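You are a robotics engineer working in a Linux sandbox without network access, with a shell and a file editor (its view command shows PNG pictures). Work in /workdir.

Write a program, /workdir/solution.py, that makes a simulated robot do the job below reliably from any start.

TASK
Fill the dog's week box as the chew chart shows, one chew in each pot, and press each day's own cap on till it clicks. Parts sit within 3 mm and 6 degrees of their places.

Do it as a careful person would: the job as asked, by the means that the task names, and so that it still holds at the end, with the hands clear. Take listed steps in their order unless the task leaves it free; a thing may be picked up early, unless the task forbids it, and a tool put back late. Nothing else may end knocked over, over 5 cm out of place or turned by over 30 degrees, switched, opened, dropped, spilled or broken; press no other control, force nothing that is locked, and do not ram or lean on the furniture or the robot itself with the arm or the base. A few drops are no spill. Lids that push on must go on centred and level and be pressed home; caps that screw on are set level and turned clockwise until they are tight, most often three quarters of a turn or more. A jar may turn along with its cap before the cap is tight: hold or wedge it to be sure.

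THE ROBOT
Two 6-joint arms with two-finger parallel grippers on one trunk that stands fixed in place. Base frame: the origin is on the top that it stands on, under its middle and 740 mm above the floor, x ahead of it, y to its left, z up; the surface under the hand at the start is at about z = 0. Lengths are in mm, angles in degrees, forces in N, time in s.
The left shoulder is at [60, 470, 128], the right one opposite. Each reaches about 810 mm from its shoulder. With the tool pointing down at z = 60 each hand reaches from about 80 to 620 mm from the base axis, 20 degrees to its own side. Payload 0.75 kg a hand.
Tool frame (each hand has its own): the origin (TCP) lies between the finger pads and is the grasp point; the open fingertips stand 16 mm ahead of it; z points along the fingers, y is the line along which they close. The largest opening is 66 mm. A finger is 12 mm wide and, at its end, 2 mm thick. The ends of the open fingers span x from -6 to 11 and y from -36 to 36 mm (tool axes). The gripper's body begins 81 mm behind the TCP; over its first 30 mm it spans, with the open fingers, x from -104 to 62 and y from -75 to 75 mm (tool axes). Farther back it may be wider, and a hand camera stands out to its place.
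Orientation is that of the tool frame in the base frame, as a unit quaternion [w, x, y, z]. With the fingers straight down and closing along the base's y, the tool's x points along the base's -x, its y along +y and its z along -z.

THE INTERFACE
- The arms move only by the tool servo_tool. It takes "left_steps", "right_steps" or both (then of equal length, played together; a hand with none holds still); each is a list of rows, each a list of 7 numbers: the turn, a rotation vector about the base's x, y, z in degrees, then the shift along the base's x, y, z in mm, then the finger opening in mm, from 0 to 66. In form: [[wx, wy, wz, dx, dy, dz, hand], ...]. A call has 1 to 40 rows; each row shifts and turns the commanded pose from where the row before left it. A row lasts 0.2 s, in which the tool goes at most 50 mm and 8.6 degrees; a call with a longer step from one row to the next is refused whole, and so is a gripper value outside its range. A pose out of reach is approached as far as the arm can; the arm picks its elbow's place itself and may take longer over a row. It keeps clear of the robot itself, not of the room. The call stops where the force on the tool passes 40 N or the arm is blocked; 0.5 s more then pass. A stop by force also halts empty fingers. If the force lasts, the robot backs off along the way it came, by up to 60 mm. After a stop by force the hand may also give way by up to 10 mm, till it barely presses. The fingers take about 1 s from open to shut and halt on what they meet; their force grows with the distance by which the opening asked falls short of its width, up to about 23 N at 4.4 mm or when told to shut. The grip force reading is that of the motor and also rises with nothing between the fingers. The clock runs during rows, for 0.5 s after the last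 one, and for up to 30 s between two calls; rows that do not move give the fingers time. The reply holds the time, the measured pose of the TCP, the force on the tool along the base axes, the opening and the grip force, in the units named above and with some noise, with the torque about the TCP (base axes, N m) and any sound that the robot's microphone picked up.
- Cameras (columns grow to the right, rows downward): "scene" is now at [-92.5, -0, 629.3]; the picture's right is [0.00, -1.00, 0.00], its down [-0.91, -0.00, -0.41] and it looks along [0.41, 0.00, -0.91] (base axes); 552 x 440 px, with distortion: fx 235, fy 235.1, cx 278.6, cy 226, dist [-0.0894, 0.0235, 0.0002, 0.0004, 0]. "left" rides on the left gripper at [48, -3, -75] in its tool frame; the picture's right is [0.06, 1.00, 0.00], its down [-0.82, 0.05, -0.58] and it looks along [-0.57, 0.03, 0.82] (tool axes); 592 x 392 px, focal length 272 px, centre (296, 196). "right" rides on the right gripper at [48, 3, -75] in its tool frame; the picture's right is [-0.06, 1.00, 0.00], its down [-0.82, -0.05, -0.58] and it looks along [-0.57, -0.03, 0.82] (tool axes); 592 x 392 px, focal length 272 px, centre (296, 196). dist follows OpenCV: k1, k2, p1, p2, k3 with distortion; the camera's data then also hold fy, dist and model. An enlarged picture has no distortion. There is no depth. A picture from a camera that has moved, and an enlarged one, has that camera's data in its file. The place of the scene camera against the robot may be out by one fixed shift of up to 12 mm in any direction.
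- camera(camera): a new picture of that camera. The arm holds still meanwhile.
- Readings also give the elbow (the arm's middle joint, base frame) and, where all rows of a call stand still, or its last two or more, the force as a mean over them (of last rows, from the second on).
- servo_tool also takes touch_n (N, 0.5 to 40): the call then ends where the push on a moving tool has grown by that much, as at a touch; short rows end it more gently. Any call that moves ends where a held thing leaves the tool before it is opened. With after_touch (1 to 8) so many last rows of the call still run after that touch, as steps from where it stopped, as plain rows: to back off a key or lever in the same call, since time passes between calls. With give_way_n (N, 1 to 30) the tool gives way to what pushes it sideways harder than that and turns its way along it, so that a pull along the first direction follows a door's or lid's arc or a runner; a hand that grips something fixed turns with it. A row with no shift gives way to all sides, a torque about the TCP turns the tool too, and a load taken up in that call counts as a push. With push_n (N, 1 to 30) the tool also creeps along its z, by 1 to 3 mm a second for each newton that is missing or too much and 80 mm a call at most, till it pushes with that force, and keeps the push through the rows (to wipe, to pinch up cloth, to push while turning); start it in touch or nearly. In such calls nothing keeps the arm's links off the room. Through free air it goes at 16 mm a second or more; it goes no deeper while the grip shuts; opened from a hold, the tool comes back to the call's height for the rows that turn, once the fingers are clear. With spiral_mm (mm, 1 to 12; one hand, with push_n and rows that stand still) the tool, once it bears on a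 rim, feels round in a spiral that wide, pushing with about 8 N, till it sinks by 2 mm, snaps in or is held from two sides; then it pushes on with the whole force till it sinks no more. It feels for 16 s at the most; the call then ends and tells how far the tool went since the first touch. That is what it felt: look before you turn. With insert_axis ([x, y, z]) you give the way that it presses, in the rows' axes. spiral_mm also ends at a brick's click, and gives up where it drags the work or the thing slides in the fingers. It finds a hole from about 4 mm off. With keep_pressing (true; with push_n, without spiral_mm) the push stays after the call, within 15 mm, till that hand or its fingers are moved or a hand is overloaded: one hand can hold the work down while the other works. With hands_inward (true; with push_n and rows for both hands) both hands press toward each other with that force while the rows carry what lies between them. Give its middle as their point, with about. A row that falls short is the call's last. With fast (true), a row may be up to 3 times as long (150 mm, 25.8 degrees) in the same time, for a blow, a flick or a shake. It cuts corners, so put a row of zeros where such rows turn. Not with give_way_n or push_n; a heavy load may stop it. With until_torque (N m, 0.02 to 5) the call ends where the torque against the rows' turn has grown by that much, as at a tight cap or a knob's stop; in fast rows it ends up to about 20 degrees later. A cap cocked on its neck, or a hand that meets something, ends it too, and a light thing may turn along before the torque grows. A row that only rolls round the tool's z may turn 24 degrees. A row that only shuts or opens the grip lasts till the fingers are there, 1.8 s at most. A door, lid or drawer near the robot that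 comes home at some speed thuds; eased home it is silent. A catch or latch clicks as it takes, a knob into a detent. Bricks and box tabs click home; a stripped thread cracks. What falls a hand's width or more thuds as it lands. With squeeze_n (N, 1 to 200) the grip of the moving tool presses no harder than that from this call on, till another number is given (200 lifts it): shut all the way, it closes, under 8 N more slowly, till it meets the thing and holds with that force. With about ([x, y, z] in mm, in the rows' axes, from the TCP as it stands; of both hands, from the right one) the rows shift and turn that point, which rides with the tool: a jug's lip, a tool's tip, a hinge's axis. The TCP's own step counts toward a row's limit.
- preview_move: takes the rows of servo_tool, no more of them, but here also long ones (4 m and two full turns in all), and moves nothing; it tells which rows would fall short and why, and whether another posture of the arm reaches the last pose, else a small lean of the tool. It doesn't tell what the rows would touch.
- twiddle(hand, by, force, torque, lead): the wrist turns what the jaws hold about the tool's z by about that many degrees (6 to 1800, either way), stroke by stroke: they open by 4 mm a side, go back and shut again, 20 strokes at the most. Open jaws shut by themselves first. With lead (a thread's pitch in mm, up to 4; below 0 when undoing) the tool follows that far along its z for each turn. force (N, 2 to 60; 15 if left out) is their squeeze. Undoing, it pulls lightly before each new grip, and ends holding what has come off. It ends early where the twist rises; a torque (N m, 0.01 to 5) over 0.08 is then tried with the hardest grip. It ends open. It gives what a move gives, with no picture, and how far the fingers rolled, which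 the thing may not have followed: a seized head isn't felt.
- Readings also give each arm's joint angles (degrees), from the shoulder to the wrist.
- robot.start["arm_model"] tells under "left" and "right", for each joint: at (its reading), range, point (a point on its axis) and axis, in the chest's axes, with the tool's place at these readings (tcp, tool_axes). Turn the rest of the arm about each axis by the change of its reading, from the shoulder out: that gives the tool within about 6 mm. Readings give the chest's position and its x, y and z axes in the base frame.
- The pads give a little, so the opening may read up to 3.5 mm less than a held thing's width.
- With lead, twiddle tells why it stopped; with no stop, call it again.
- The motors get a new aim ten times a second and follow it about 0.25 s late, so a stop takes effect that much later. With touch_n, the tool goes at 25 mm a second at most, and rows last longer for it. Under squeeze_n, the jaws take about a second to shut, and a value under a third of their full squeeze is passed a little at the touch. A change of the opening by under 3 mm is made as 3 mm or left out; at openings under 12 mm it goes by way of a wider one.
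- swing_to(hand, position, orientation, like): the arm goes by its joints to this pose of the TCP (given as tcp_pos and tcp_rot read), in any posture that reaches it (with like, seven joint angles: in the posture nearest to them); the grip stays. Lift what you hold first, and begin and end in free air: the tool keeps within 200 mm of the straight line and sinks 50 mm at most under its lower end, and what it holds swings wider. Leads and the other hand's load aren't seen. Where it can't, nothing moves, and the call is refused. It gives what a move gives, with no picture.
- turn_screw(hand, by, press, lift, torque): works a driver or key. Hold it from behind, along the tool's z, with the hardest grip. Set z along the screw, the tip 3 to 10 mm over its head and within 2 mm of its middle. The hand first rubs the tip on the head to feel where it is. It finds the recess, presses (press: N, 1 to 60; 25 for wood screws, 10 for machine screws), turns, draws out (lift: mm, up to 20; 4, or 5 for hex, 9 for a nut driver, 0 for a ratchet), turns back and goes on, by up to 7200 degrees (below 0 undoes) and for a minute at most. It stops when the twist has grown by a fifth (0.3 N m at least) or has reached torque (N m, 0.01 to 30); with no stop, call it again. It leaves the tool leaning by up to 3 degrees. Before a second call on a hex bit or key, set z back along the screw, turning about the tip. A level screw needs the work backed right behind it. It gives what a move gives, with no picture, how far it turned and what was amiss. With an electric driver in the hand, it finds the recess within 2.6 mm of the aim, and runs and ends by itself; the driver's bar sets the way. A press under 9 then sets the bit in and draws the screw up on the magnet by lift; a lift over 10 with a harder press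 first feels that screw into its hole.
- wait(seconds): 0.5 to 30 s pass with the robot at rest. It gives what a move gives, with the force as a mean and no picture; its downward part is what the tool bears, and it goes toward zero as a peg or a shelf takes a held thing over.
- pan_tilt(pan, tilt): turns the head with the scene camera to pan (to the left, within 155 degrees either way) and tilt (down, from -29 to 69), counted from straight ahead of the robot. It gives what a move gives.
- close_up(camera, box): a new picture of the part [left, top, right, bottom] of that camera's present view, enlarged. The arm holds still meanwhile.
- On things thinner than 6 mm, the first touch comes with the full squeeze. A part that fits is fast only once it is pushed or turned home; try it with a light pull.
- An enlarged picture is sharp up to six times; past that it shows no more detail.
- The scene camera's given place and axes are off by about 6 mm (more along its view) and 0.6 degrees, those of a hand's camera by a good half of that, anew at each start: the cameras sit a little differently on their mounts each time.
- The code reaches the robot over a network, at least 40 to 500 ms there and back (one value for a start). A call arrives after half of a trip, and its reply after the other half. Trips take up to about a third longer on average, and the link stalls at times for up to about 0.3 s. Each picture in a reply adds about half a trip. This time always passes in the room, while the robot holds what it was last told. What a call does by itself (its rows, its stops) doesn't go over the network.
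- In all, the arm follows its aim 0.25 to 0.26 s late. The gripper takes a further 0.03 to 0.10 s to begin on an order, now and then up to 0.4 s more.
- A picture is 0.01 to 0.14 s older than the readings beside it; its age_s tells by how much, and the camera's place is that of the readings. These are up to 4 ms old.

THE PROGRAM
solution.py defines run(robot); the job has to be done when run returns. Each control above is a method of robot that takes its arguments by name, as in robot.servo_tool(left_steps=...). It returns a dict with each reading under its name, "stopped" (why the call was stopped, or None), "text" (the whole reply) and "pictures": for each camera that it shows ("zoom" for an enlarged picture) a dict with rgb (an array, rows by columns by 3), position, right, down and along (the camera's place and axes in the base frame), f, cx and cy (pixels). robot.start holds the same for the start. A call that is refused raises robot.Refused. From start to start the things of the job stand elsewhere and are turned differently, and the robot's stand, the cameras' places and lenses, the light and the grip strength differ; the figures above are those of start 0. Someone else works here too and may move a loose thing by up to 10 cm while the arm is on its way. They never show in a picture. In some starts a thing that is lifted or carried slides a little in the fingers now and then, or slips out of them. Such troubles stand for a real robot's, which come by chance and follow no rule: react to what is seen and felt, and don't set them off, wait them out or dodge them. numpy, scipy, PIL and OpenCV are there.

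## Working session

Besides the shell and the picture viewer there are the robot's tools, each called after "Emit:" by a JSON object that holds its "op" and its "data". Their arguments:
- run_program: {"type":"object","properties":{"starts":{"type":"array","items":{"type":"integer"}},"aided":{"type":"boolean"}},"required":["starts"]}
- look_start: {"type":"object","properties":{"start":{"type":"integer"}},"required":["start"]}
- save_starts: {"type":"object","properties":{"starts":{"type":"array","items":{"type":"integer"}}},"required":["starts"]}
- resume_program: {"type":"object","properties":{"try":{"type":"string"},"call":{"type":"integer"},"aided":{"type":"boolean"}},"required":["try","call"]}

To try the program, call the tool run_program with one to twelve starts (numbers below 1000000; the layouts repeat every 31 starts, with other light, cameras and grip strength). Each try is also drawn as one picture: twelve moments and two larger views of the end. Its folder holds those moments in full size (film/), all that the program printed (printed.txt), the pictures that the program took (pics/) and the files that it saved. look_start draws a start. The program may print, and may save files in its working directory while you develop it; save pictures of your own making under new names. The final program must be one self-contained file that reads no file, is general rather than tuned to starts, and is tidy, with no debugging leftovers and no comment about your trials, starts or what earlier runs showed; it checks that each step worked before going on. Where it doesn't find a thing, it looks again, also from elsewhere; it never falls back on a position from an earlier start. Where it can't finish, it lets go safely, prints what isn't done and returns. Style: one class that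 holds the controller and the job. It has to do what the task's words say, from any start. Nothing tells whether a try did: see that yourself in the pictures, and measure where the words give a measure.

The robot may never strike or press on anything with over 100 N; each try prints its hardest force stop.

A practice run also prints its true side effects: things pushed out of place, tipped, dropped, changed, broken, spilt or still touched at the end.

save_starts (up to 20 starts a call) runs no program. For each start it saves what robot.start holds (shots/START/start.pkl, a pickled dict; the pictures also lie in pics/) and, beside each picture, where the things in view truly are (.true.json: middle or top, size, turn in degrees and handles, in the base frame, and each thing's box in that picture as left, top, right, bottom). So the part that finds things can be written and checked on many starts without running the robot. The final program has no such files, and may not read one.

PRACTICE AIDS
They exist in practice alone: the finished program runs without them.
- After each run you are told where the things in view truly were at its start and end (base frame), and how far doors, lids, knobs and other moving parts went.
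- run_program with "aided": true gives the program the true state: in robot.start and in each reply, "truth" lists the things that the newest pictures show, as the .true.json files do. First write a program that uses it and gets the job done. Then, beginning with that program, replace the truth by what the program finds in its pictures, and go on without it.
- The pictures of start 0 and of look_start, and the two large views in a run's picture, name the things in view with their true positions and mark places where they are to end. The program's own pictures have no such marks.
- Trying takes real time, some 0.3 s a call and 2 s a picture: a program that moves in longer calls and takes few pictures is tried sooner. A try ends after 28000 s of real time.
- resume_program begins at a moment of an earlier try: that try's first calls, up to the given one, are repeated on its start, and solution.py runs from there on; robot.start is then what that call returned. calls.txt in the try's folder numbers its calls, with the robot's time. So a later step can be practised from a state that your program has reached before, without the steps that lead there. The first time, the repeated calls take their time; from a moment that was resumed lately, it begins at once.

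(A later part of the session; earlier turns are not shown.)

View /workdir/dev/m.png

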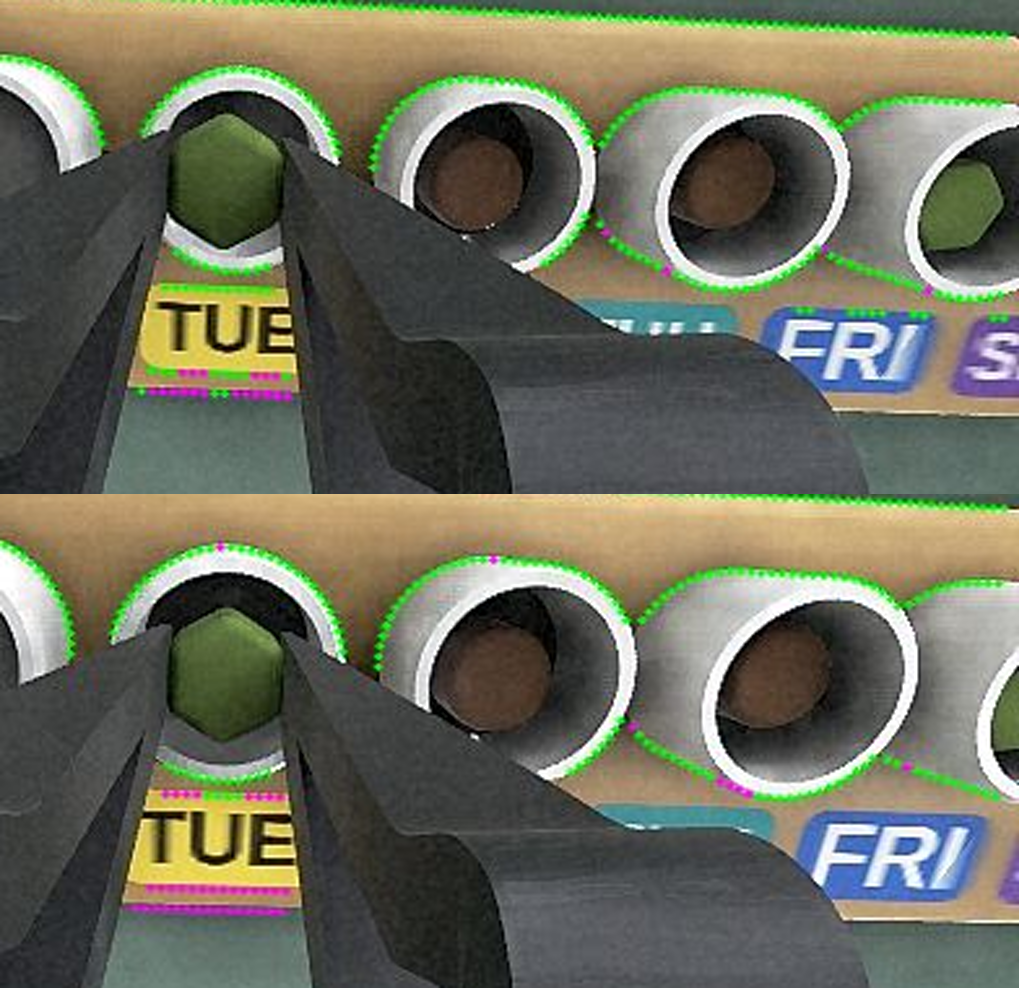

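```bash
cd /workdir && wc -l src/*.py && cat src/a_geom.py
```

```text
  207 src/a_geom.py
  498 src/b_vision.py
  870 src/c_job.py
 1575 total
"""Fill the dog's week box as the chew chart shows and press each day's cap on.

Lengths are in mm, angles in radians and poses are 4 x 4 matrices. The world frame is the robot's
base frame with the table top at z = 0.
"""
from collections import Counter
from functools import lru_cache
from types import SimpleNamespace

import cv2
import numpy as np
from scipy.ndimage import gaussian_filter1d, uniform_filter1d
from scipy.spatial.transform import Rotation

DEG = np.pi / 180
DAYS = ("sunday", "monday", "tuesday", "wednesday", "thursday", "friday", "saturday")
# Each chew's number of sides, its width across them and the radius of its corners.
CHEWS = {"flea": (4, 16.0, 3.2), "joint": (4, 18.0, 9.0), "skin": (6, 17.0, 3.0)}

# The week box in its own frame: x runs from Sunday to Saturday, the labels lie toward -y.
POT_PITCH, POT_Y, POT_RADIUS, POT_BORE, POT_TOP = 46.0, 11.3, 18.0, 15.0, 36.0
BOARD_HALF, BOARD_TOP, LABEL_Y = (170.0, 42.5), 14.4, -26.75
# Caps and chews are equally high; a cap that is on has its lower edge at CAP_SEAT.
HEIGHT, CAP_RADIUS, CAP_SEAT = 16.0, 21.5, 28.0
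DISH_HALF, DISH_FLOOR, DISH_TOP = (100.0, 75.0), 4.0, 12.0
CHART_SIZE, CHART_LEAN, CHART_DEPTH = (420.0, 300.0), 30 * DEG, 193.0

# The point between the fingertips and the one at which things are held, in the tool's frame.
TIP, GRIP = np.array([3.7, 0.0, 16.0]), np.array([3.7, 0.0, 11.0])
FULL_SQUEEZE = 200
# For each kind of thing: how high it is gripped, the opening before that, the squeeze and the widths it may read.
HOLDS = {"chew": SimpleNamespace(height=13.0, opening=36.0, squeeze=3.5, widths=(11, 24)),
         "cap": SimpleNamespace(height=9.5, opening=62.0, squeeze=FULL_SQUEEZE, widths=(36, 47))}
CARRY_HEIGHT, LOOK_HEIGHT = 70.0, 85.0
# The fingertips stay just above a pot when they let a chew go: they would jam in its bore.
DROP_HEIGHT = POT_TOP + 2.5
LEANS, YAWS = np.arange(-30, 31, 10) * DEG, np.arange(0, 360, 15) * DEG
# The range in which each joint is used, and the width of the band in which its ends are shunned.
JOINT_RANGE = np.array([[-140, -60, 26, -75, 14, -165], [140, 79, 160, 75, 122, 165]]) * DEG
JOINT_MARGIN = np.array([3, 1.5, 6, 10, 5, 12]) * DEG
# The effort of a pose that just touches something or has a joint at the end of its range.
TOO_TIGHT = 6.0
# For each joint: how far it trails its command, how much that varies, its stiffness and how unsure its reading is.
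FRICTION = np.array([0.13, 1.1, 0.45, 0.1, 0.22, 0.15]) * DEG
SCATTER = np.array([0.1, 0.22, 0.27, 0.13, 0.2, 0.15]) * DEG
STIFFNESS = np.array([100, 280, 420, 25, 60, 20]) * 1000.0
JOINT_DOUBT = np.array([1.0, 1.0, 1.2, 3.0, 2.0, 3.0]) * DEG
# The covariance of the errors of the six joint readings and of the scene camera's shift in x and y.
OFFSET_DOUBT = np.diag(np.r_[JOINT_DOUBT, 10, 10] ** 2)

# The mat's colour in white light, and for each other colour its hue (degrees) and least and most saturation.
MAT = (56, 72, 65)
COLOURS = {
    "grey": (0, -0.04, 0.04), "wood": (66, 0.17, 0.33), "mat": (-176, 0.04, 0.13),
    "sunday": (32, 0.42, 1), "monday": (53, 0.38, 1), "tuesday": (82, 0.29, 1), "wednesday": (147, 0.24, 1),
    "thursday": (-148, 0.23, 1), "friday": (-107, 0.27, 1), "saturday": (-68, 0.19, 1),
    "flea": (32, 0.22, 1), "joint": (50, 0.11, 0.38), "skin": (120, 0.13, 1),
}


# ---------------------------------------------------------------- poses and the arm's geometry

def rot(vector):
    return cv2.Rodrigues(np.array(vector, float))[0]


def rot_y(angle):
    c, s = np.cos(angle), np.sin(angle)
    return np.array([[c, 0, s], [0, 1, 0], [-s, 0, c]])


def rot_z(angle):
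    c, s = np.cos(angle), np.sin(angle)
    return np.array([[c, -s, 0], [s, c, 0], [0, 0, 1]])


def turn_of(axes):
    return Rotation.from_matrix(axes).as_rotvec()


def wrap(angle, period=2 * np.pi):
    return (angle + period / 2) % period - period / 2


def pose(axes=np.eye(3), place=(0, 0, 0)):
    matrix = np.eye(4)
    matrix[:3, :3], matrix[:3, 3] = axes, place
    return matrix


def inv(matrix):
    return pose(matrix[:3, :3].T, -matrix[:3, :3].T @ matrix[:3, 3])


def apply(matrix, points):
    return np.asarray(points) @ matrix[:3, :3].T + matrix[:3, 3]


def small_pose(step):
    """The pose of a step (shift, rotation vector)."""
    return pose(rot(step[3:]), step[:3])


def step_of(matrix):
    return np.r_[matrix[:3, 3], turn_of(matrix[:3, :3])]


def tool_axes(yaw, lean=0.0):
    """Fingers down, the camera looking toward yaw, leaning that way about the closing line."""
    return rot_z(yaw) @ rot_y(np.pi - lean)


def stance_pose(stance):
    """The tool's pose for a stance: the grip point's x, y and z, then the tool's yaw and lean."""
    axes = tool_axes(*stance[3:])
    return pose(axes, stance[:3] - axes @ GRIP)


def stance_of(tool):
    yaw = np.arctan2(-tool[0, 1], tool[1, 1])
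    ahead = rot_z(-yaw) @ tool[:3, 2]
    return np.r_[apply(tool, GRIP), yaw, np.arctan2(ahead[0], -ahead[2])]


def at_height(stance, z):
    return np.r_[stance[:2], z, stance[3:]]


def yaw_of(matrix):
    return np.arctan2(matrix[1, 0], matrix[0, 0])


def tilt_of(matrix):
    return np.arccos(np.clip(matrix[2, 2], -1, 1))


def forward(arm, q):
    axes = rot_z(q[0]) @ rot_y(q[1])
    place = arm.shoulder + arm.links[0] * axes[:, 2]
    axes = axes @ rot_y(q[2])
    place = place + arm.links[1] * axes[:, 2]
    axes = axes @ rot_z(q[3]) @ rot_y(q[4]) @ rot_z(q[5])
    return pose(axes, place + arm.links[2] * axes[:, 2])


def inverse(arm, tool):
    """Waist, shoulder, elbow, forearm roll, wrist and tool roll; out of reach, the elbow is straight."""
    upper, fore, hand = arm.links
    wrist = tool[:3, 3] - hand * tool[:3, 2] - arm.shoulder
    bend = np.arccos(np.clip((wrist @ wrist - upper ** 2 - fore ** 2) / (2 * upper * fore), -1, 1))
    waist = np.arctan2(wrist[1], wrist[0])
    shoulder = np.arctan2(np.hypot(*wrist[:2]), wrist[2]) - np.arctan2(fore * np.sin(bend), upper + fore * np.cos(bend))
    rest = (rot_z(waist) @ rot_y(shoulder + bend)).T @ tool[:3, :3]
    return np.array([waist, shoulder, bend, np.arctan2(rest[1, 2], rest[0, 2]),
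                     np.arccos(np.clip(rest[2, 2], -1, 1)), np.arctan2(rest[2, 1], -rest[2, 0])])


def point_slopes(arm, q, point=(0, 0, 0)):
    """The shift of a point of the tool and the tool's turn (base axes) for a unit turn of each joint."""
    here, columns = forward(arm, q), []
    for nudge in np.eye(6) * 1e-4:
        there = forward(arm, q + nudge)
        turn = there[:3, :3] @ here[:3, :3].T
        columns.append([*(apply(there, point) - apply(here, point)), turn[2, 1], turn[0, 2], turn[1, 0]])
    return np.array(columns).T / 1e-4


def sag(q):
    """What the command must add for the arm's weight."""
    return np.array([0, -2 * DEG * np.sin(q[1]), 0, 0, 0, 0])


def read_pose(reply, name):
    return pose(Rotation.from_quat(np.roll(reply[name + "_tcp_rot"], -1)).as_matrix(), reply[name + "_tcp_pos"])


def picture_pose(picture):
    left, _, right = np.linalg.svd(np.c_[picture["right"], picture["down"], picture["along"]])
    return pose(left @ right, picture["position"])


@lru_cache
def hand_points(opening):
    """Points on the fingers, the way that their tips close, the gripper's body and the wrist, in the tool's frame."""
    fingers = [(x, side * (opening / 2 + y), 16 - back) for back in (0, 5, 10, 17, 27, 42, 65) for side in (-1, 1)
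               for x in (-1.2 - 0.36 * back, 3.7, 8.7 + 0.2 * back) for y in (0.06 * back, min(2.5 + 0.44 * back, 29))]
    fingers += [(3.7, side * (opening / 2 - closed), 16) for side in (-1, 1) for closed in (3, 6, 9)]
    body = [(x, y, z) for x in np.linspace(-104, 62, 7) for y in np.linspace(-75, 75, 7) for z in (-81, -111)]
    return np.vstack([fingers, body] + [ring(50, z, 8) for z in (-150, -190, -230)])


def block(place, half, radius, top, margin, slope=0.0):
    """An obstacle: an upright block with rounded corners round a pose, whose top may rise along its y."""
    return [*place[:2, 3], yaw_of(place), *np.maximum(np.array(half) - radius, 0), radius, top, slope, margin]


def post(place, radius, top, margin):
    return block(pose(place=(*place[:2], 0)), (0, 0), radius, top, margin)


def gaps(points, obstacles):
    """How far each point lies beside each obstacle, and how far above it."""
    x, y, yaw, half_x, half_y, radius, top, slope = obstacles.T[:8, :, None]
    local = (points[:, 0] - x + 1j * (points[:, 1] - y)) * np.exp(-1j * yaw)
    beside = np.hypot(np.maximum(np.abs(local.real) - half_x, 0), np.maximum(np.abs(local.imag) - half_y, 0)) - radius
    return beside, (points[:, 2] - top - slope * local.imag) / np.hypot(1, slope)
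```

```bash
cd /workdir && cat src/b_vision.py
```

```text
# ---------------------------------------------------------------- shapes

def ring(radius, z, sides=48, middle=(0, 0)):
    angles = np.arange(sides) * 2 * np.pi / sides
    return np.c_[middle[0] + radius * np.cos(angles), middle[1] + radius * np.sin(angles), np.full(sides, z)]


def rounded(half, corner, z, middle=(0, 0)):
    """The border of a level rectangle with rounded corners."""
    arc = ring(corner, z, 24) @ rot_z(np.pi / 24).T
    arc[:, :2] += np.sign(arc[:, :2]) * (np.array(half) - corner) + middle
    return arc


def pot_middle(day, z=POT_TOP):
    return np.array([(day - 3) * POT_PITCH, POT_Y, z])


def cap_shape():
    """A cap with the middle of its lower edge at the origin."""
    return np.vstack([ring(CAP_RADIUS, 0), ring(CAP_RADIUS, HEIGHT - 1.5), ring(CAP_RADIUS - 1.5, HEIGHT)])


def chew_shape(kind, lying):
    """A chew with the middle of its foot at the origin and a flat side or, if it lies, an end facing y."""
    sides, width, corner = CHEWS[kind]

    def level(z, inset):
        arcs = ring(corner - inset, z, 24) @ rot_z(np.pi / 24).T
        bearings = (np.floor((np.arange(24) + 0.5) * sides / 24 - sides / 4) + sides / 4 + 0.5) * 2 * np.pi / sides
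        return arcs + np.c_[np.cos(bearings), np.sin(bearings), 0 * bearings] * (width / 2 - corner) / np.cos(np.pi / sides)
    points = np.vstack([level(z, inset) for edge, inset in ((0, 1.9), (0.55, 0.55), (1.9, 0)) for z in (edge, HEIGHT - edge)])
    return points[:, [0, 2, 1]] + (0, -HEIGHT / 2, width / 2) if lying else points


def loose_shape(thing):
    return cap_shape() if thing.kind == "cap" else chew_shape(thing.colour, thing.lying)


def on_chart(points):
    """Points of the sheet (from its top left corner, right and down) in the chart's frame."""
    points = np.asarray(points, float)
    up = CHART_SIZE[1] - points[..., 1]
    return np.stack([points[..., 0] - CHART_SIZE[0] / 2, up * np.sin(CHART_LEAN), 2 + up * np.cos(CHART_LEAN)], -1)


def chart_row(day):
    return 57 + 36.85 * day


def chart_parts():
    sheet = on_chart([(x, y) for x in (0, CHART_SIZE[0]) for y in (0, CHART_SIZE[1])])
    return [(sheet, "grey")] + [(on_chart(rounded((41.5, 15.2), 7, 0, (58.2, chart_row(day)))), DAYS[day]) for day in range(7)]


def fingertip_outline(side, opening):
    """The corners of a fingertip's outline as the hand's camera sees it."""
    corners = np.array([(11.5, 9.8, 2), (8.7, 1.85, 16), (8.7, 0, 16), (-1.2, 0, 16), (-6.2, 0.85, 2)])
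    return (corners + (0, opening / 2, 0)) * (1, side, 1)


def finger_shapes(side, opening):
    """A finger and the links beside it."""
    root, links = (np.array([(x, y + opening / 2, z) for x, z in ((near, -40), (-25, -49)) for y in ys]) * (1, side, 1)
                   for near, ys in ((20, (5, 29)), (25, (20, 70))))
    return np.vstack([fingertip_outline(side, opening), root]), links


def box_parts(eye, capped=()):
    """The week box as convex (points, colour) parts, those first that are covered when seen from eye."""
    board = [rounded((BOARD_HALF[0] - inset, BOARD_HALF[1] - inset), 4 - inset, z)
             for z, inset in ((0, 2), (2, 0), (BOARD_TOP - 2.4, 0), (BOARD_TOP - 1, 0.6), (BOARD_TOP - 0.4, 2))]
    sides = [(x, y, z) for x in np.linspace(-160, 160, 9) for y in (-BOARD_HALF[1], BOARD_HALF[1]) for z in (2, 12)]
    parts = [(np.vstack(board + [sides]), "wood")]
    parts += [(rounded((20, 10), 5, BOARD_TOP, (pot_middle(day)[0], LABEL_Y)), DAYS[day]) for day in range(7)]
    for day in sorted(range(7), key=lambda day: -abs(pot_middle(day)[0] - eye[0])):
        levels = ((POT_RADIUS, BOARD_TOP - 0.4), (POT_RADIUS, POT_TOP - 0.7), (POT_RADIUS - 0.7, POT_TOP))
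        parts.append((np.vstack([ring(r, z, 48, pot_middle(day)) for r, z in levels]), "grey"))
        if day in capped:
            parts.append((cap_shape() + pot_middle(day, CAP_SEAT), DAYS[day]))
    return parts


_DBG = []  # DEV
# ---------------------------------------------------------------- pictures

def tint(rgb):
    """A colour without its brightness, so that shadows do not change it."""
    rgb = np.asarray(rgb, np.float32)
    red, green, blue = rgb[..., 0], rgb[..., 1], rgb[..., 2]
    total = red + green + blue + 10
    return np.stack([(red - green) / total, (red + green - 2 * blue) / (1.73 * total)], -1)


def likeness(tints, colour, glare=0.0):
    """How well the tints agree with a colour, from 0 to 1; glare may take that share of its saturation."""
    hue, least, most = COLOURS[colour]
    least *= 1 - glare
    along, aside = np.moveaxis(tints @ rot_z(hue * DEG)[:2, :2].astype(np.float32), -1, 0)
    paler, deeper = np.maximum(least - along, 0) / max(0.3 * least, 0.025), np.maximum(along - most, 0) / 0.04
    return np.exp(-(paler ** 2 + deeper ** 2 + (aside / (0.035 + 0.07 * np.abs(along))) ** 2) / 2)


def white_balance(picture):
    """Channel gains that give the mat, the commonest green in the picture, its colour in white light."""
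    pixels = cv2.blur(picture["rgb"].astype(np.float32), (5, 5))[::3, ::3].reshape(-1, 3)
    pixels = pixels[(pixels[:, 1] > 40) & (pixels[:, 1] < 115) & (pixels[:, 1] > 1.1 * pixels[:, 0])]
    tints, middle = tint(pixels), tint(MAT)
    for spread in (0.06, 0.04, 0.025, 0.02, 0.02):
        weights = np.exp(-((tints - middle) ** 2).sum(1) / (2 * spread ** 2))
        middle = weights @ tints / weights.sum()
    gains = np.array(MAT) / (weights @ pixels)
    return (gains / gains.mean()).astype(np.float32)


def make_view(picture, gains):
    rgb = picture["rgb"] * gains
    return SimpleNamespace(rgb=rgb, tints=tint(cv2.GaussianBlur(rgb, (0, 0), 0.8)), f=picture["f"],
                           centre=np.array([picture["cx"], picture["cy"]]) - 0.5,
                           size=np.array(rgb.shape[1::-1]), pose=picture_pose(picture), covers=[])


def join_tiles(tiles):
    """One wide picture from enlarged parts of a camera's view."""
    size, f, centre = (1440, 800), 600.0, (720.0, 460.0)
    wide = dict(tiles[0], f=f, cx=centre[0], cy=centre[1])
    total, weights = np.zeros((*size[::-1], 3), np.float32), np.full((*size[::-1], 1), 1e-6, np.float32)

    def lens(picture):
        inner = np.array([[picture["f"], 0, picture["cx"] - 0.5], [0, picture["f"], picture["cy"] - 0.5], [0, 0, 1]])
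        return inner @ picture_pose(picture)[:3, :3].T
    for tile in tiles:
        rows, columns = (np.minimum(np.arange(count), np.arange(count)[::-1]) for count in tile["rgb"].shape[:2])
        weight = np.minimum.outer(rows, columns).astype(np.float32)[..., None] ** 2
        warp = lens(wide) @ np.linalg.inv(lens(tile))
        total += cv2.warpPerspective(tile["rgb"] * weight, warp, size)
        weights += cv2.warpPerspective(weight, warp, size)[..., None]
    return dict(wide, rgb=total / weights)


def project(view, points):
    """Pixels of points that are given in the camera's frame."""
    return points[..., :2] / np.maximum(points[..., 2:], 1) * view.f + view.centre


def on_level(view, pixels, z):
    """World points at height z that are seen at these pixels."""
    pixels = np.asarray(pixels, float)
    rays = np.concatenate([(pixels - view.centre) / view.f, np.ones_like(pixels[..., :1])], -1) @ view.pose[:3, :3].T
    return view.pose[:3, 3] + rays * (z - view.pose[2, 3]) / np.minimum(rays[..., 2:], -1e-3)


def sample(image, pixels, outside=0.0):
    pixels = np.asarray(pixels, np.float32)
    return cv2.remap(image, pixels[..., 0], pixels[..., 1], cv2.INTER_LINEAR, borderValue=(outside,) * 4)


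def silhouette(view, points):
    """Those of the points (camera frame) that make up the outline, clockwise, and their pixels."""
    points = points[points[:, 2] > 12]
    if len(points) < 3:
        return points[:0], np.zeros((0, 2))
    pixels = project(view, points)
    order = cv2.convexHull(pixels.astype(np.float32), returnPoints=False).ravel()
    return points[order], pixels[order]


def paint(view, shapes):
    """For each pixel the number of the last shape (camera frame) that covers it, else -1."""
    owner = np.full(view.size[::-1], -1, np.int16)
    for number, points in enumerate(shapes):
        pixels = silhouette(view, points)[1]
        if len(pixels) > 2:
            cv2.fillConvexPoly(owner, np.round(pixels * 4).astype(np.int32), number, shift=2)
    return owner


def visible_border(view, parts, placing, covers, spacing):
    """Points (parts' frame) on the visible borders between colours, their outward normals and parts."""
    shapes = [apply(placing, points) for points, _ in parts]
    owner = paint(view, shapes + list(covers))
    colours = np.array([colour for _, colour in parts] + [""] * (len(covers) + 1))
    found = [(np.zeros((0, 3)), np.zeros((0, 2)), np.zeros(0, int))]
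    for number, shape in enumerate(shapes):
        corners, pixels = silhouette(view, shape)
        if len(corners) < 3:
            continue
        sides = np.roll(pixels, -1, 0) - pixels
        lengths = np.hypot(*sides.T) + 1e-9
        marks = np.arange(0, lengths.sum(), spacing)
        side = np.minimum(np.searchsorted(np.cumsum(lengths), marks), len(sides) - 1)
        share = (1 - (np.cumsum(lengths)[side] - marks) / lengths[side])[:, None]
        first, second = corners[side], np.roll(corners, -1, 0)[side]
        share = share * first[:, 2:] / (share * first[:, 2:] + (1 - share) * second[:, 2:])
        points = first + share * (second - first)
        normals = sides[side][:, ::-1] * (1, -1) / lengths[side, None]
        at = project(view, points)
        keep = ((at > 5) & (at < view.size - 6)).all(1)
        points, normals, at = points[keep], normals[keep], at[keep]
        within, beyond = (owner[tuple(np.round(at + reach * normals).astype(int).T[::-1])] for reach in (-2.5, 3.5))
        keep = (within == number) & (beyond < number) & (colours[beyond] != colours[number])
        found.append((points[keep], normals[keep], np.full(keep.sum(), number)))
    points, normals, numbers = (np.concatenate(column) for column in zip(*found))
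    return apply(inv(placing), points), normals, numbers


def find_edges(view, pixels, normals, colours, reach):
    """How far along each normal its colour ends, and how clearly (0 to 1)."""
    band = 7
    offsets = np.arange(-2 * reach - band, 2 * reach + band + 1) / 2
    lines = pixels[:, None] + offsets[:, None] * normals[:, None]
    across = normals[:, None, ::-1] * (1, -1)
    rgb = sum(sample(view.rgb, lines + side * across) for side in (-1, 0, 1)) / 3
    tints = tint(gaussian_filter1d(rgb, 1.0, axis=1))
    like = np.zeros(tints.shape[:2], np.float32)
    for colour in set(colours):
        like[colours == colour] = likeness(tints[colours == colour], colour)
    like = uniform_filter1d(like, band, axis=1)
    drop = like[:, :-band - 1] - like[:, band + 1:]
    places = offsets[(band + 1) // 2:-(band + 1) // 2]
    best = (drop * np.exp(-(places / reach) ** 2 / 2)).argmax(1)
    rows = np.arange(len(best))
    slope = np.linalg.norm(gaussian_filter1d(rgb, 1.6, axis=1, order=1), axis=2)
    near = np.abs(offsets - places[best, None]) <= 2
    peak = np.clip((slope * near).argmax(1), 1, len(offsets) - 2)
    before, top, after = slope[rows, peak - 1], slope[rows, peak], slope[rows, peak + 1]
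    between = np.clip((before - after) / np.minimum(2 * (before - 2 * top + after), -1e-6), -1, 1)
    return offsets[peak] + between / 2, drop[rows, best] * ((top >= before) & (top >= after))


def fit_outline(view, parts, placing, expected, spread, covers, reaches, spacing=4.0):
    """Move the parts from their placing in the camera's frame till their outlines lie on colour borders.

    spread is the covariance of the step from the expected placing, in the parts' frame. The result holds the
    new placing, what the picture alone tells about such a step (weight) and the share of the outline found.
    """
    colours = np.array([colour for _, colour in parts])
    prior = np.linalg.inv(spread)
    for reach in reaches:
        points, normals, numbers = visible_border(view, parts, placing, covers, spacing)
        if len(points) < 12:
            return SimpleNamespace(placing=expected, weight=np.zeros((6, 6)), share=0.0)
        pixels = project(view, apply(placing, points))
        offsets, clarity = find_edges(view, pixels, normals, colours[numbers], reach)
        edges = pixels + offsets[:, None] * normals
        for scale in (reach / 1.5, reach / 2.5, reach / 4, reach / 5):
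            seen = apply(placing, points)
            misses = ((edges - project(view, seen)) * normals).sum(1)
            pull = np.c_[normals, -(normals * seen[:, :2]).sum(1) / seen[:, 2]] * view.f / seen[:, 2:]
            pull = pull @ placing[:3, :3]
            slopes = np.c_[pull, np.cross(points, pull)]
            trust = np.clip(2.5 * clarity - 0.4, 0, 1) / (1 + (misses / scale) ** 2) ** 2
            weight = (slopes.T * trust) @ slopes / 2.5
            step = np.linalg.solve(weight + prior, slopes.T @ (trust * misses) / 2.5 - prior @ step_of(inv(expected) @ placing))
            placing = placing @ small_pose(step)
    found = (clarity > 0.25) & (np.abs(misses) < np.maximum(1.3, 0.45 * view.f / seen[:, 2]))
    labels = found[np.isin(colours[numbers], DAYS)]
    share = min(found.mean(), 1.5 * (labels.sum() + 5) / (len(labels) + 5))
    _DBG[:] = points, edges, found, misses, numbers  # DEV
    return SimpleNamespace(placing=placing, weight=weight, share=share)


def fit_cap(view, colour, expected, shifts, tilts):
    """The placing near the expected one at which a cap's rims lie on edges and its top has its colour.

    shifts and tilts tell how far it may be off. Its wall mirrors what is round it, so edges of any kind count.
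    """
    rims = np.vstack([ring(CAP_RADIUS - 1.5, HEIGHT, 64), ring(CAP_RADIUS, HEIGHT - 1.5, 40), ring(CAP_RADIUS, 0, 40)])
    pixels = project(view, apply(expected, rims))
    along = project(view, apply(expected, rims @ rot_z(0.01).T)) - pixels
    facing = (rims[:, :2] * (inv(expected)[:3, 3] - rims)[:, :2]).sum(1) > 0
    covered = cv2.dilate(paint(view, view.covers), np.ones((7, 7))).astype(np.float32)
    keep = (facing | (rims[:, 2] > 0)) & (sample(covered, pixels[None])[0] == -1)
    if keep.sum() < 20:
        return SimpleNamespace(placing=expected, score=0.0, found=False)
    down, right = (along[keep] * (-1, 1) / np.linalg.norm(along[keep], axis=1)[:, None]).T
    rows, columns = np.gradient(cv2.GaussianBlur(view.rgb, (0, 0), 0.8), axis=(0, 1))
    energy = np.dstack([(columns * columns).sum(2), (columns * rows).sum(2), (rows * rows).sum(2)])
    energy = energy / (energy[..., :1] + energy[..., 2:] + 150)
    face = likeness(view.tints, colour, 0.5).astype(np.float32)
    top, points = expected @ pose(place=(0, 0, HEIGHT)), np.vstack([ring(18, HEIGHT, 24), rims[keep]]) - (0, 0, HEIGHT)
    spread = np.r_[shifts, np.array(tilts) * DEG, 1e-4]
    random, middle, doubt = np.random.default_rng(0), np.zeros(6), np.diag(spread ** 2)
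    for blur in (4, 3, 2, 2, 1.4, 1.4, 1, 0.6, 0.6, 0.3, 0.3):
        steps = random.multivariate_normal(middle, doubt, 600)
        tried = points @ Rotation.from_rotvec(steps[:, 3:]).as_matrix().transpose(0, 2, 1) + steps[:, None, :3]
        pixels = project(view, apply(top, tried))
        edges = sample(cv2.GaussianBlur(energy, (0, 0), blur), pixels[:, 24:])
        edges = (edges * np.c_[right ** 2, 2 * right * down, down ** 2]).sum(2).mean(1)
        within = sample(face, pixels[:, :24]).mean(1)
        unlikely = 0.003 * np.log1p((3 * steps / spread) ** 2).sum(1) + 0.008 * ((steps / spread)[:, 3:5] ** 2).sum(1)
        best = np.argsort(edges + 0.3 * within - unlikely)[-50:]
        middle, doubt = steps[best].mean(0), 1.5 * np.cov(steps[best].T)
    placing, edges, within = top @ small_pose(middle) @ pose(place=(0, 0, -HEIGHT)), edges[best].mean(), within[best].mean()
    _capfit(view, colour, expected, placing, edges, within)  # DEV
    return SimpleNamespace(placing=placing, score=edges + 0.3 * within, found=edges > 0.3 and within > 0.7)


def find_cap(view, colour, rough):
    """Fit a cap that lies near this placing, at any height and slant."""
    tilts = [(0, 0, 0), *ring(28 * DEG, 0, 6)]
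    starts = [rough @ pose(place=(0, 0, HEIGHT)) @ pose(rot(tilt)) @ pose(place=(0, 0, -HEIGHT)) for tilt in tilts]
    fits = [fit_cap(view, colour, start, (9, 9, 9), (10, 10)) for start in starts]
    fits = [fit_cap(view, colour, fit.placing, (2, 2, 4), (5, 5)) for fit in sorted(fits, key=lambda fit: -fit.score)[:3]]
    return max(fits, key=lambda fit: fit.score)


def colour_maps(view, colours, blur):
    return {colour: cv2.GaussianBlur(likeness(view.tints, colour).astype(np.float32), (0, 0), blur) for colour in colours}


def border_scores(view, maps, parts, placing, covers, steps, band):
    """For each small step from a placing, how well the parts' colours end within band pixels of their borders."""
    points, normals, numbers = visible_border(view, parts, placing, covers, 6.0 if len(parts) > 1 else 3.0)
    if len(points) < 12:
        return np.full(len(steps), -1.0)
    colours = np.array([colour for _, colour in parts])[numbers]
    pixels = project(view, apply(placing, points + steps[:, None, :3] + np.cross(steps[:, None, 3:], points)))
    return sum(side * sample(maps[colour], (pixels - band * side * normals)[:, colours == colour]).sum(1)
               for colour in set(colours) for side in (1, -1)) / len(points)


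def best_shift(view, parts, placing, covers, reach, turns):
    """The placing, shifted and turned in the parts' xy plane, at which their colours end at their borders."""
    line = np.linspace(-reach, reach, 21)
    steps = np.array([(x, y, 0, 0, 0, 0) for x in line for y in line])
    maps, placings = colour_maps(view, {colour for _, colour in parts}, 1.2), [placing @ pose(rot_z(turn)) for turn in turns]
    scores = np.array([border_scores(view, maps, parts, turned, covers, steps, 2.5) for turned in placings])
    turn, step = np.unravel_index(scores.argmax(), scores.shape)
    return placings[turn] @ small_pose(steps[step]) if scores.max() > 0 else placing


def best_step(view, parts, placing, covers, spread):
    """The step from a placing, likely by this covariance, after which the parts' colours end at their borders."""
    random, steps = np.random.default_rng(0), np.zeros((1, 6))
    for scale, band in ((1.4, 9), (0.6, 7), (0.3, 5), (0.15, 4), (0.08, 3)):
        steps = random.choice(steps, 1500) + scale * random.multivariate_normal(np.zeros(6), spread, 1500)
        scores = border_scores(view, colour_maps(view, {colour for _, colour in parts}, band / 2), parts, placing, covers, steps, band)
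        steps = steps[np.argsort(scores - 0.004 * (steps @ np.linalg.inv(spread) * steps).sum(1))[-15:]]
    return steps[-1]


def search_table(view, probes, xs, ys, yaws):
    """The pose on the table at which the probes (points, colour, weight) best show their colours."""
    maps, best = colour_maps(view, {colour for _, colour, _ in probes}, 2.0), (-np.inf, None)
    places = np.array([(x, y, 0) for x in xs for y in ys])
    for yaw in yaws:
        scores = sum(weight * sample(maps[colour], project(view, apply(inv(view.pose), points @ rot_z(yaw).T + places[:, None]))).mean(1)
                     for points, colour, weight in probes)
        if scores.max() > best[0]:
            best = (scores.max(), pose(rot_z(yaw), places[scores.argmax()]))
    return best[1]


def level_pose(found, z=0.0):
    return pose(rot_z(yaw_of(found)), [*found[:2, 3], z])


def refine_on_table(view, parts, rough, least=0.4):
    """The pose near a rough one at which the parts fit a wide view, at the height that their size gives."""
    placing, spread = inv(view.pose) @ level_pose(rough), np.diag(np.r_[10, 10, 10, 0.4 * DEG, 0.4 * DEG, 4 * DEG] ** 2)
    fit = fit_outline(view, parts, placing, placing, spread, [], (10, 6, 4, 3))
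    _log('scene fit', parts[0][1], fit.share)  # DEV
    found = view.pose @ fit.placing
    return level_pose(found, found[2, 3]) if fit.share > least else None


def find_box(view, capped, last=None):
    """The week box's pose; it is looked for where it was last seen, then on the whole table."""
    def refine(rough, least):
        return refine_on_table(view, box_parts(apply(inv(rough), view.pose[:3, 3]), capped), rough, least)

    found = None if last is None else refine(last, 0.62)
    if found is not None:
        return found
    label = np.array([(x, y, BOARD_TOP) for x in (-14, 0, 14) for y in (LABEL_Y - 7, LABEL_Y + 6)])
    board = [(x, y) for x in np.linspace(-161, 161, 8) for y in (-38, 36)] + [(x, y) for x in (-165, 165) for y in (-20, 0, 20)]
    probes = [(np.c_[board, np.full(len(board), BOARD_TOP)], "wood", 5)]
    for day in range(7):
        probes.append((label + pot_middle(day) * (1, 0, 0), DAYS[day], 0.5 if day in capped else 1))
        if day in capped:
            probes.append((ring(15, CAP_SEAT + HEIGHT, 6, pot_middle(day)), DAYS[day], 1))
    rough = search_table(view, probes, np.arange(40, 560, 8), np.arange(-400, 400, 8), np.arange(0, 360, 5) * DEG)
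    return refine(rough, 0.4)


def find_chart(view):
    probes = [(on_chart([(x, chart_row(day) + y) for x in (24, 92) for y in (-8, 8)]), DAYS[day], 1) for day in range(7)]
    probes.append((on_chart([(x, y) for x in (110, 410) for y in (10, 150, 290)]), "grey", 4))
    rough = search_table(view, probes, np.arange(300, 720, 8), np.arange(-400, 400, 8), np.arange(-140, -39, 4) * DEG)
    return refine_on_table(view, chart_parts(), rough)


def chew_shown(view, points):
    """Which chew's colour these world points have, if any."""
    tints = sample(view.tints, project(view, apply(inv(view.pose), points))[None])[0]
    shares = {kind: likeness(tints, kind).mean() for kind in CHEWS}
    kind = max(shares, key=shares.get)
    return kind if shares[kind] > 0.3 else None


def read_chart(view, chart):
    """Each day's chew, by the symbol beside the day's label."""
    return [chew_shown(view, apply(chart, on_chart(ring(6, 0, 12, (135, chart_row(day)))))) for day in range(7)]


def from_above(view, level, half, covers):
    """The view laid on the xy plane of a pose, at 2 mm a pixel, without what the covers (camera frame) hide."""
    xs, ys = np.meshgrid(*(np.arange(-reach, reach, 2.0) for reach in half))
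    points = apply(level, np.dstack([xs, ys, 0 * xs]))
    pixels = project(view, apply(inv(view.pose), points))
    free = (paint(view, covers) < 0).astype(np.float32)[..., None]
    return SimpleNamespace(tints=sample(view.tints * free, pixels), points=points,
                           brightness=sample(view.rgb * free, pixels).mean(2))


def news(above, before):
    """A view from above with all left blank that looks as it did before."""
    lighter = np.log((above.brightness + 20) / (before.brightness + 20))
    change = np.hypot(np.linalg.norm(above.tints - before.tints, axis=2) / 0.07, (lighter - np.median(lighter)) / 0.3)
    changed = cv2.morphologyEx((change > 1).astype(np.uint8), cv2.MORPH_OPEN, np.ones((3, 3), np.uint8))
    changed = cv2.morphologyEx(changed, cv2.MORPH_CLOSE, np.ones((9, 9), np.uint8))
    return SimpleNamespace(tints=above.tints * changed[..., None], points=above.points)


def on_mat(above):
    """A view from above with all left blank that lies beyond the table."""
    mat = cv2.morphologyEx((likeness(above.tints, "mat") > 0.5).astype(np.uint8), cv2.MORPH_OPEN, np.ones((15, 15), np.uint8))
    if mat.any():
        cv2.fillConvexPoly(mat, cv2.convexHull(cv2.findNonZero(mat)), 1)
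    return SimpleNamespace(tints=above.tints * mat[..., None], points=above.points, brightness=above.brightness * mat)


def split_blob(pixels, count):
    """Split a blob's pixels into so many equal parts along its length."""
    spread = pixels - pixels.mean(0)
    return np.array_split(pixels[np.argsort(spread @ np.linalg.eigh(spread.T @ spread)[1][:, -1])], count)


def find_spots(above, colour):
    """Places of things of this colour and size in a view from above, the likeliest first."""
    area = 400 if colour in CHEWS else 1900
    like = likeness(above.tints, colour)
    mask = cv2.morphologyEx((like > 0.5).astype(np.uint8), cv2.MORPH_CLOSE, np.ones((3, 3), np.uint8))
    spots = []
    for outline in cv2.findContours(mask, cv2.RETR_EXTERNAL, cv2.CHAIN_APPROX_SIMPLE)[0]:
        if cv2.contourArea(outline) * 4 < 0.15 * area:
            continue
        blob = np.argwhere(cv2.fillConvexPoly(np.zeros_like(mask), cv2.convexHull(outline), 1))
        for part in split_blob(blob, 2 if colour in CHEWS and 4 * len(blob) > 1.8 * area else 1):
            inside, sides = tuple(part.T), np.array(cv2.minAreaRect(part.astype(np.int32))[1]) + 1
            quality = like[inside].mean() * np.exp(-np.log(4 * len(part) / area) ** 2) * min(1, 1.5 * sides.min() / sides.max())
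            if quality > 0.2:
                spots.append((quality, above.points[inside].mean(0)))
    return [place for _, place in sorted(spots, key=lambda spot: -spot[0])]


def find_dish(above):
    white = (likeness(above.tints, "grey") > 0.5) & (above.brightness > 85)
    mask = cv2.morphologyEx(white.astype(np.uint8), cv2.MORPH_CLOSE, np.ones((5, 5), np.uint8))
    for outline in sorted(cv2.findContours(mask, cv2.RETR_EXTERNAL, cv2.CHAIN_APPROX_SIMPLE)[0], key=cv2.contourArea)[::-1]:
        middle, sides, angle = cv2.minAreaRect(above.points[outline[:, 0, 1], outline[:, 0, 0], :2].astype(np.float32))
        if np.abs(np.sort(sides)[::-1] - 2 * np.array(DISH_HALF)).max() < 35:
            return pose(rot_z((angle + 90 * (sides[0] < sides[1])) * DEG), [*middle, 0])
    return None


def match_corners(view, corners, reach):
    """The shift in pixels that lays a line through these corners on edges, and how strong those are."""
    slopes = np.gradient(cv2.GaussianBlur(np.log(view.rgb + 25), (0, 0), 1.0), axis=(0, 1))
    patches = []
    for first, second in zip(corners, corners[1:]):
        length = np.linalg.norm(second - first)
        along = (second - first) / length
        edges = np.tanh(4 * np.linalg.norm(slopes[1] * along[1] - slopes[0] * along[0], axis=2)).astype(np.float32)
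        patches += [cv2.getRectSubPix(edges, (2 * reach + 1,) * 2, tuple(first + way * along))
                    for way in np.arange(0.5, length, 1.5)]
    scores = np.mean(patches, 0)
    row, column = np.unravel_index(scores[1:-1, 1:-1].argmax(), (2 * reach - 1,) * 2)
    peak = scores[row:row + 3, column:column + 3]
    between = [(a - c) / (2 * (a - 2 * b + c) - 1e-9) for a, b, c in (peak[1], peak[:, 1])]
    return np.array([column, row]) + 1 + np.clip(between, -1, 1) - reach, peak[1, 1]


def find_fingers(view, placing, opening):
    """The shift of the tool from this placing in the camera's frame, and how far to trust it."""
    slopes, misses, strengths = [], [], []
    for side in (-1, 1):
        corners = apply(placing, fingertip_outline(side, opening))
        pixels = project(view, corners)
        shift, strength = match_corners(view, pixels, int(0.08 * view.f))
        slopes.append(np.c_[np.eye(2), (view.centre - pixels[2] - shift) / view.f])
        misses.append(-slopes[-1] @ corners[2])
        strengths.append(strength)
    shift, left_over = np.linalg.lstsq(np.vstack(slopes), np.concatenate(misses), rcond=None)[:2]
    return shift, min(strengths) ** 2 / (1 + left_over.sum() ** 2)
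```

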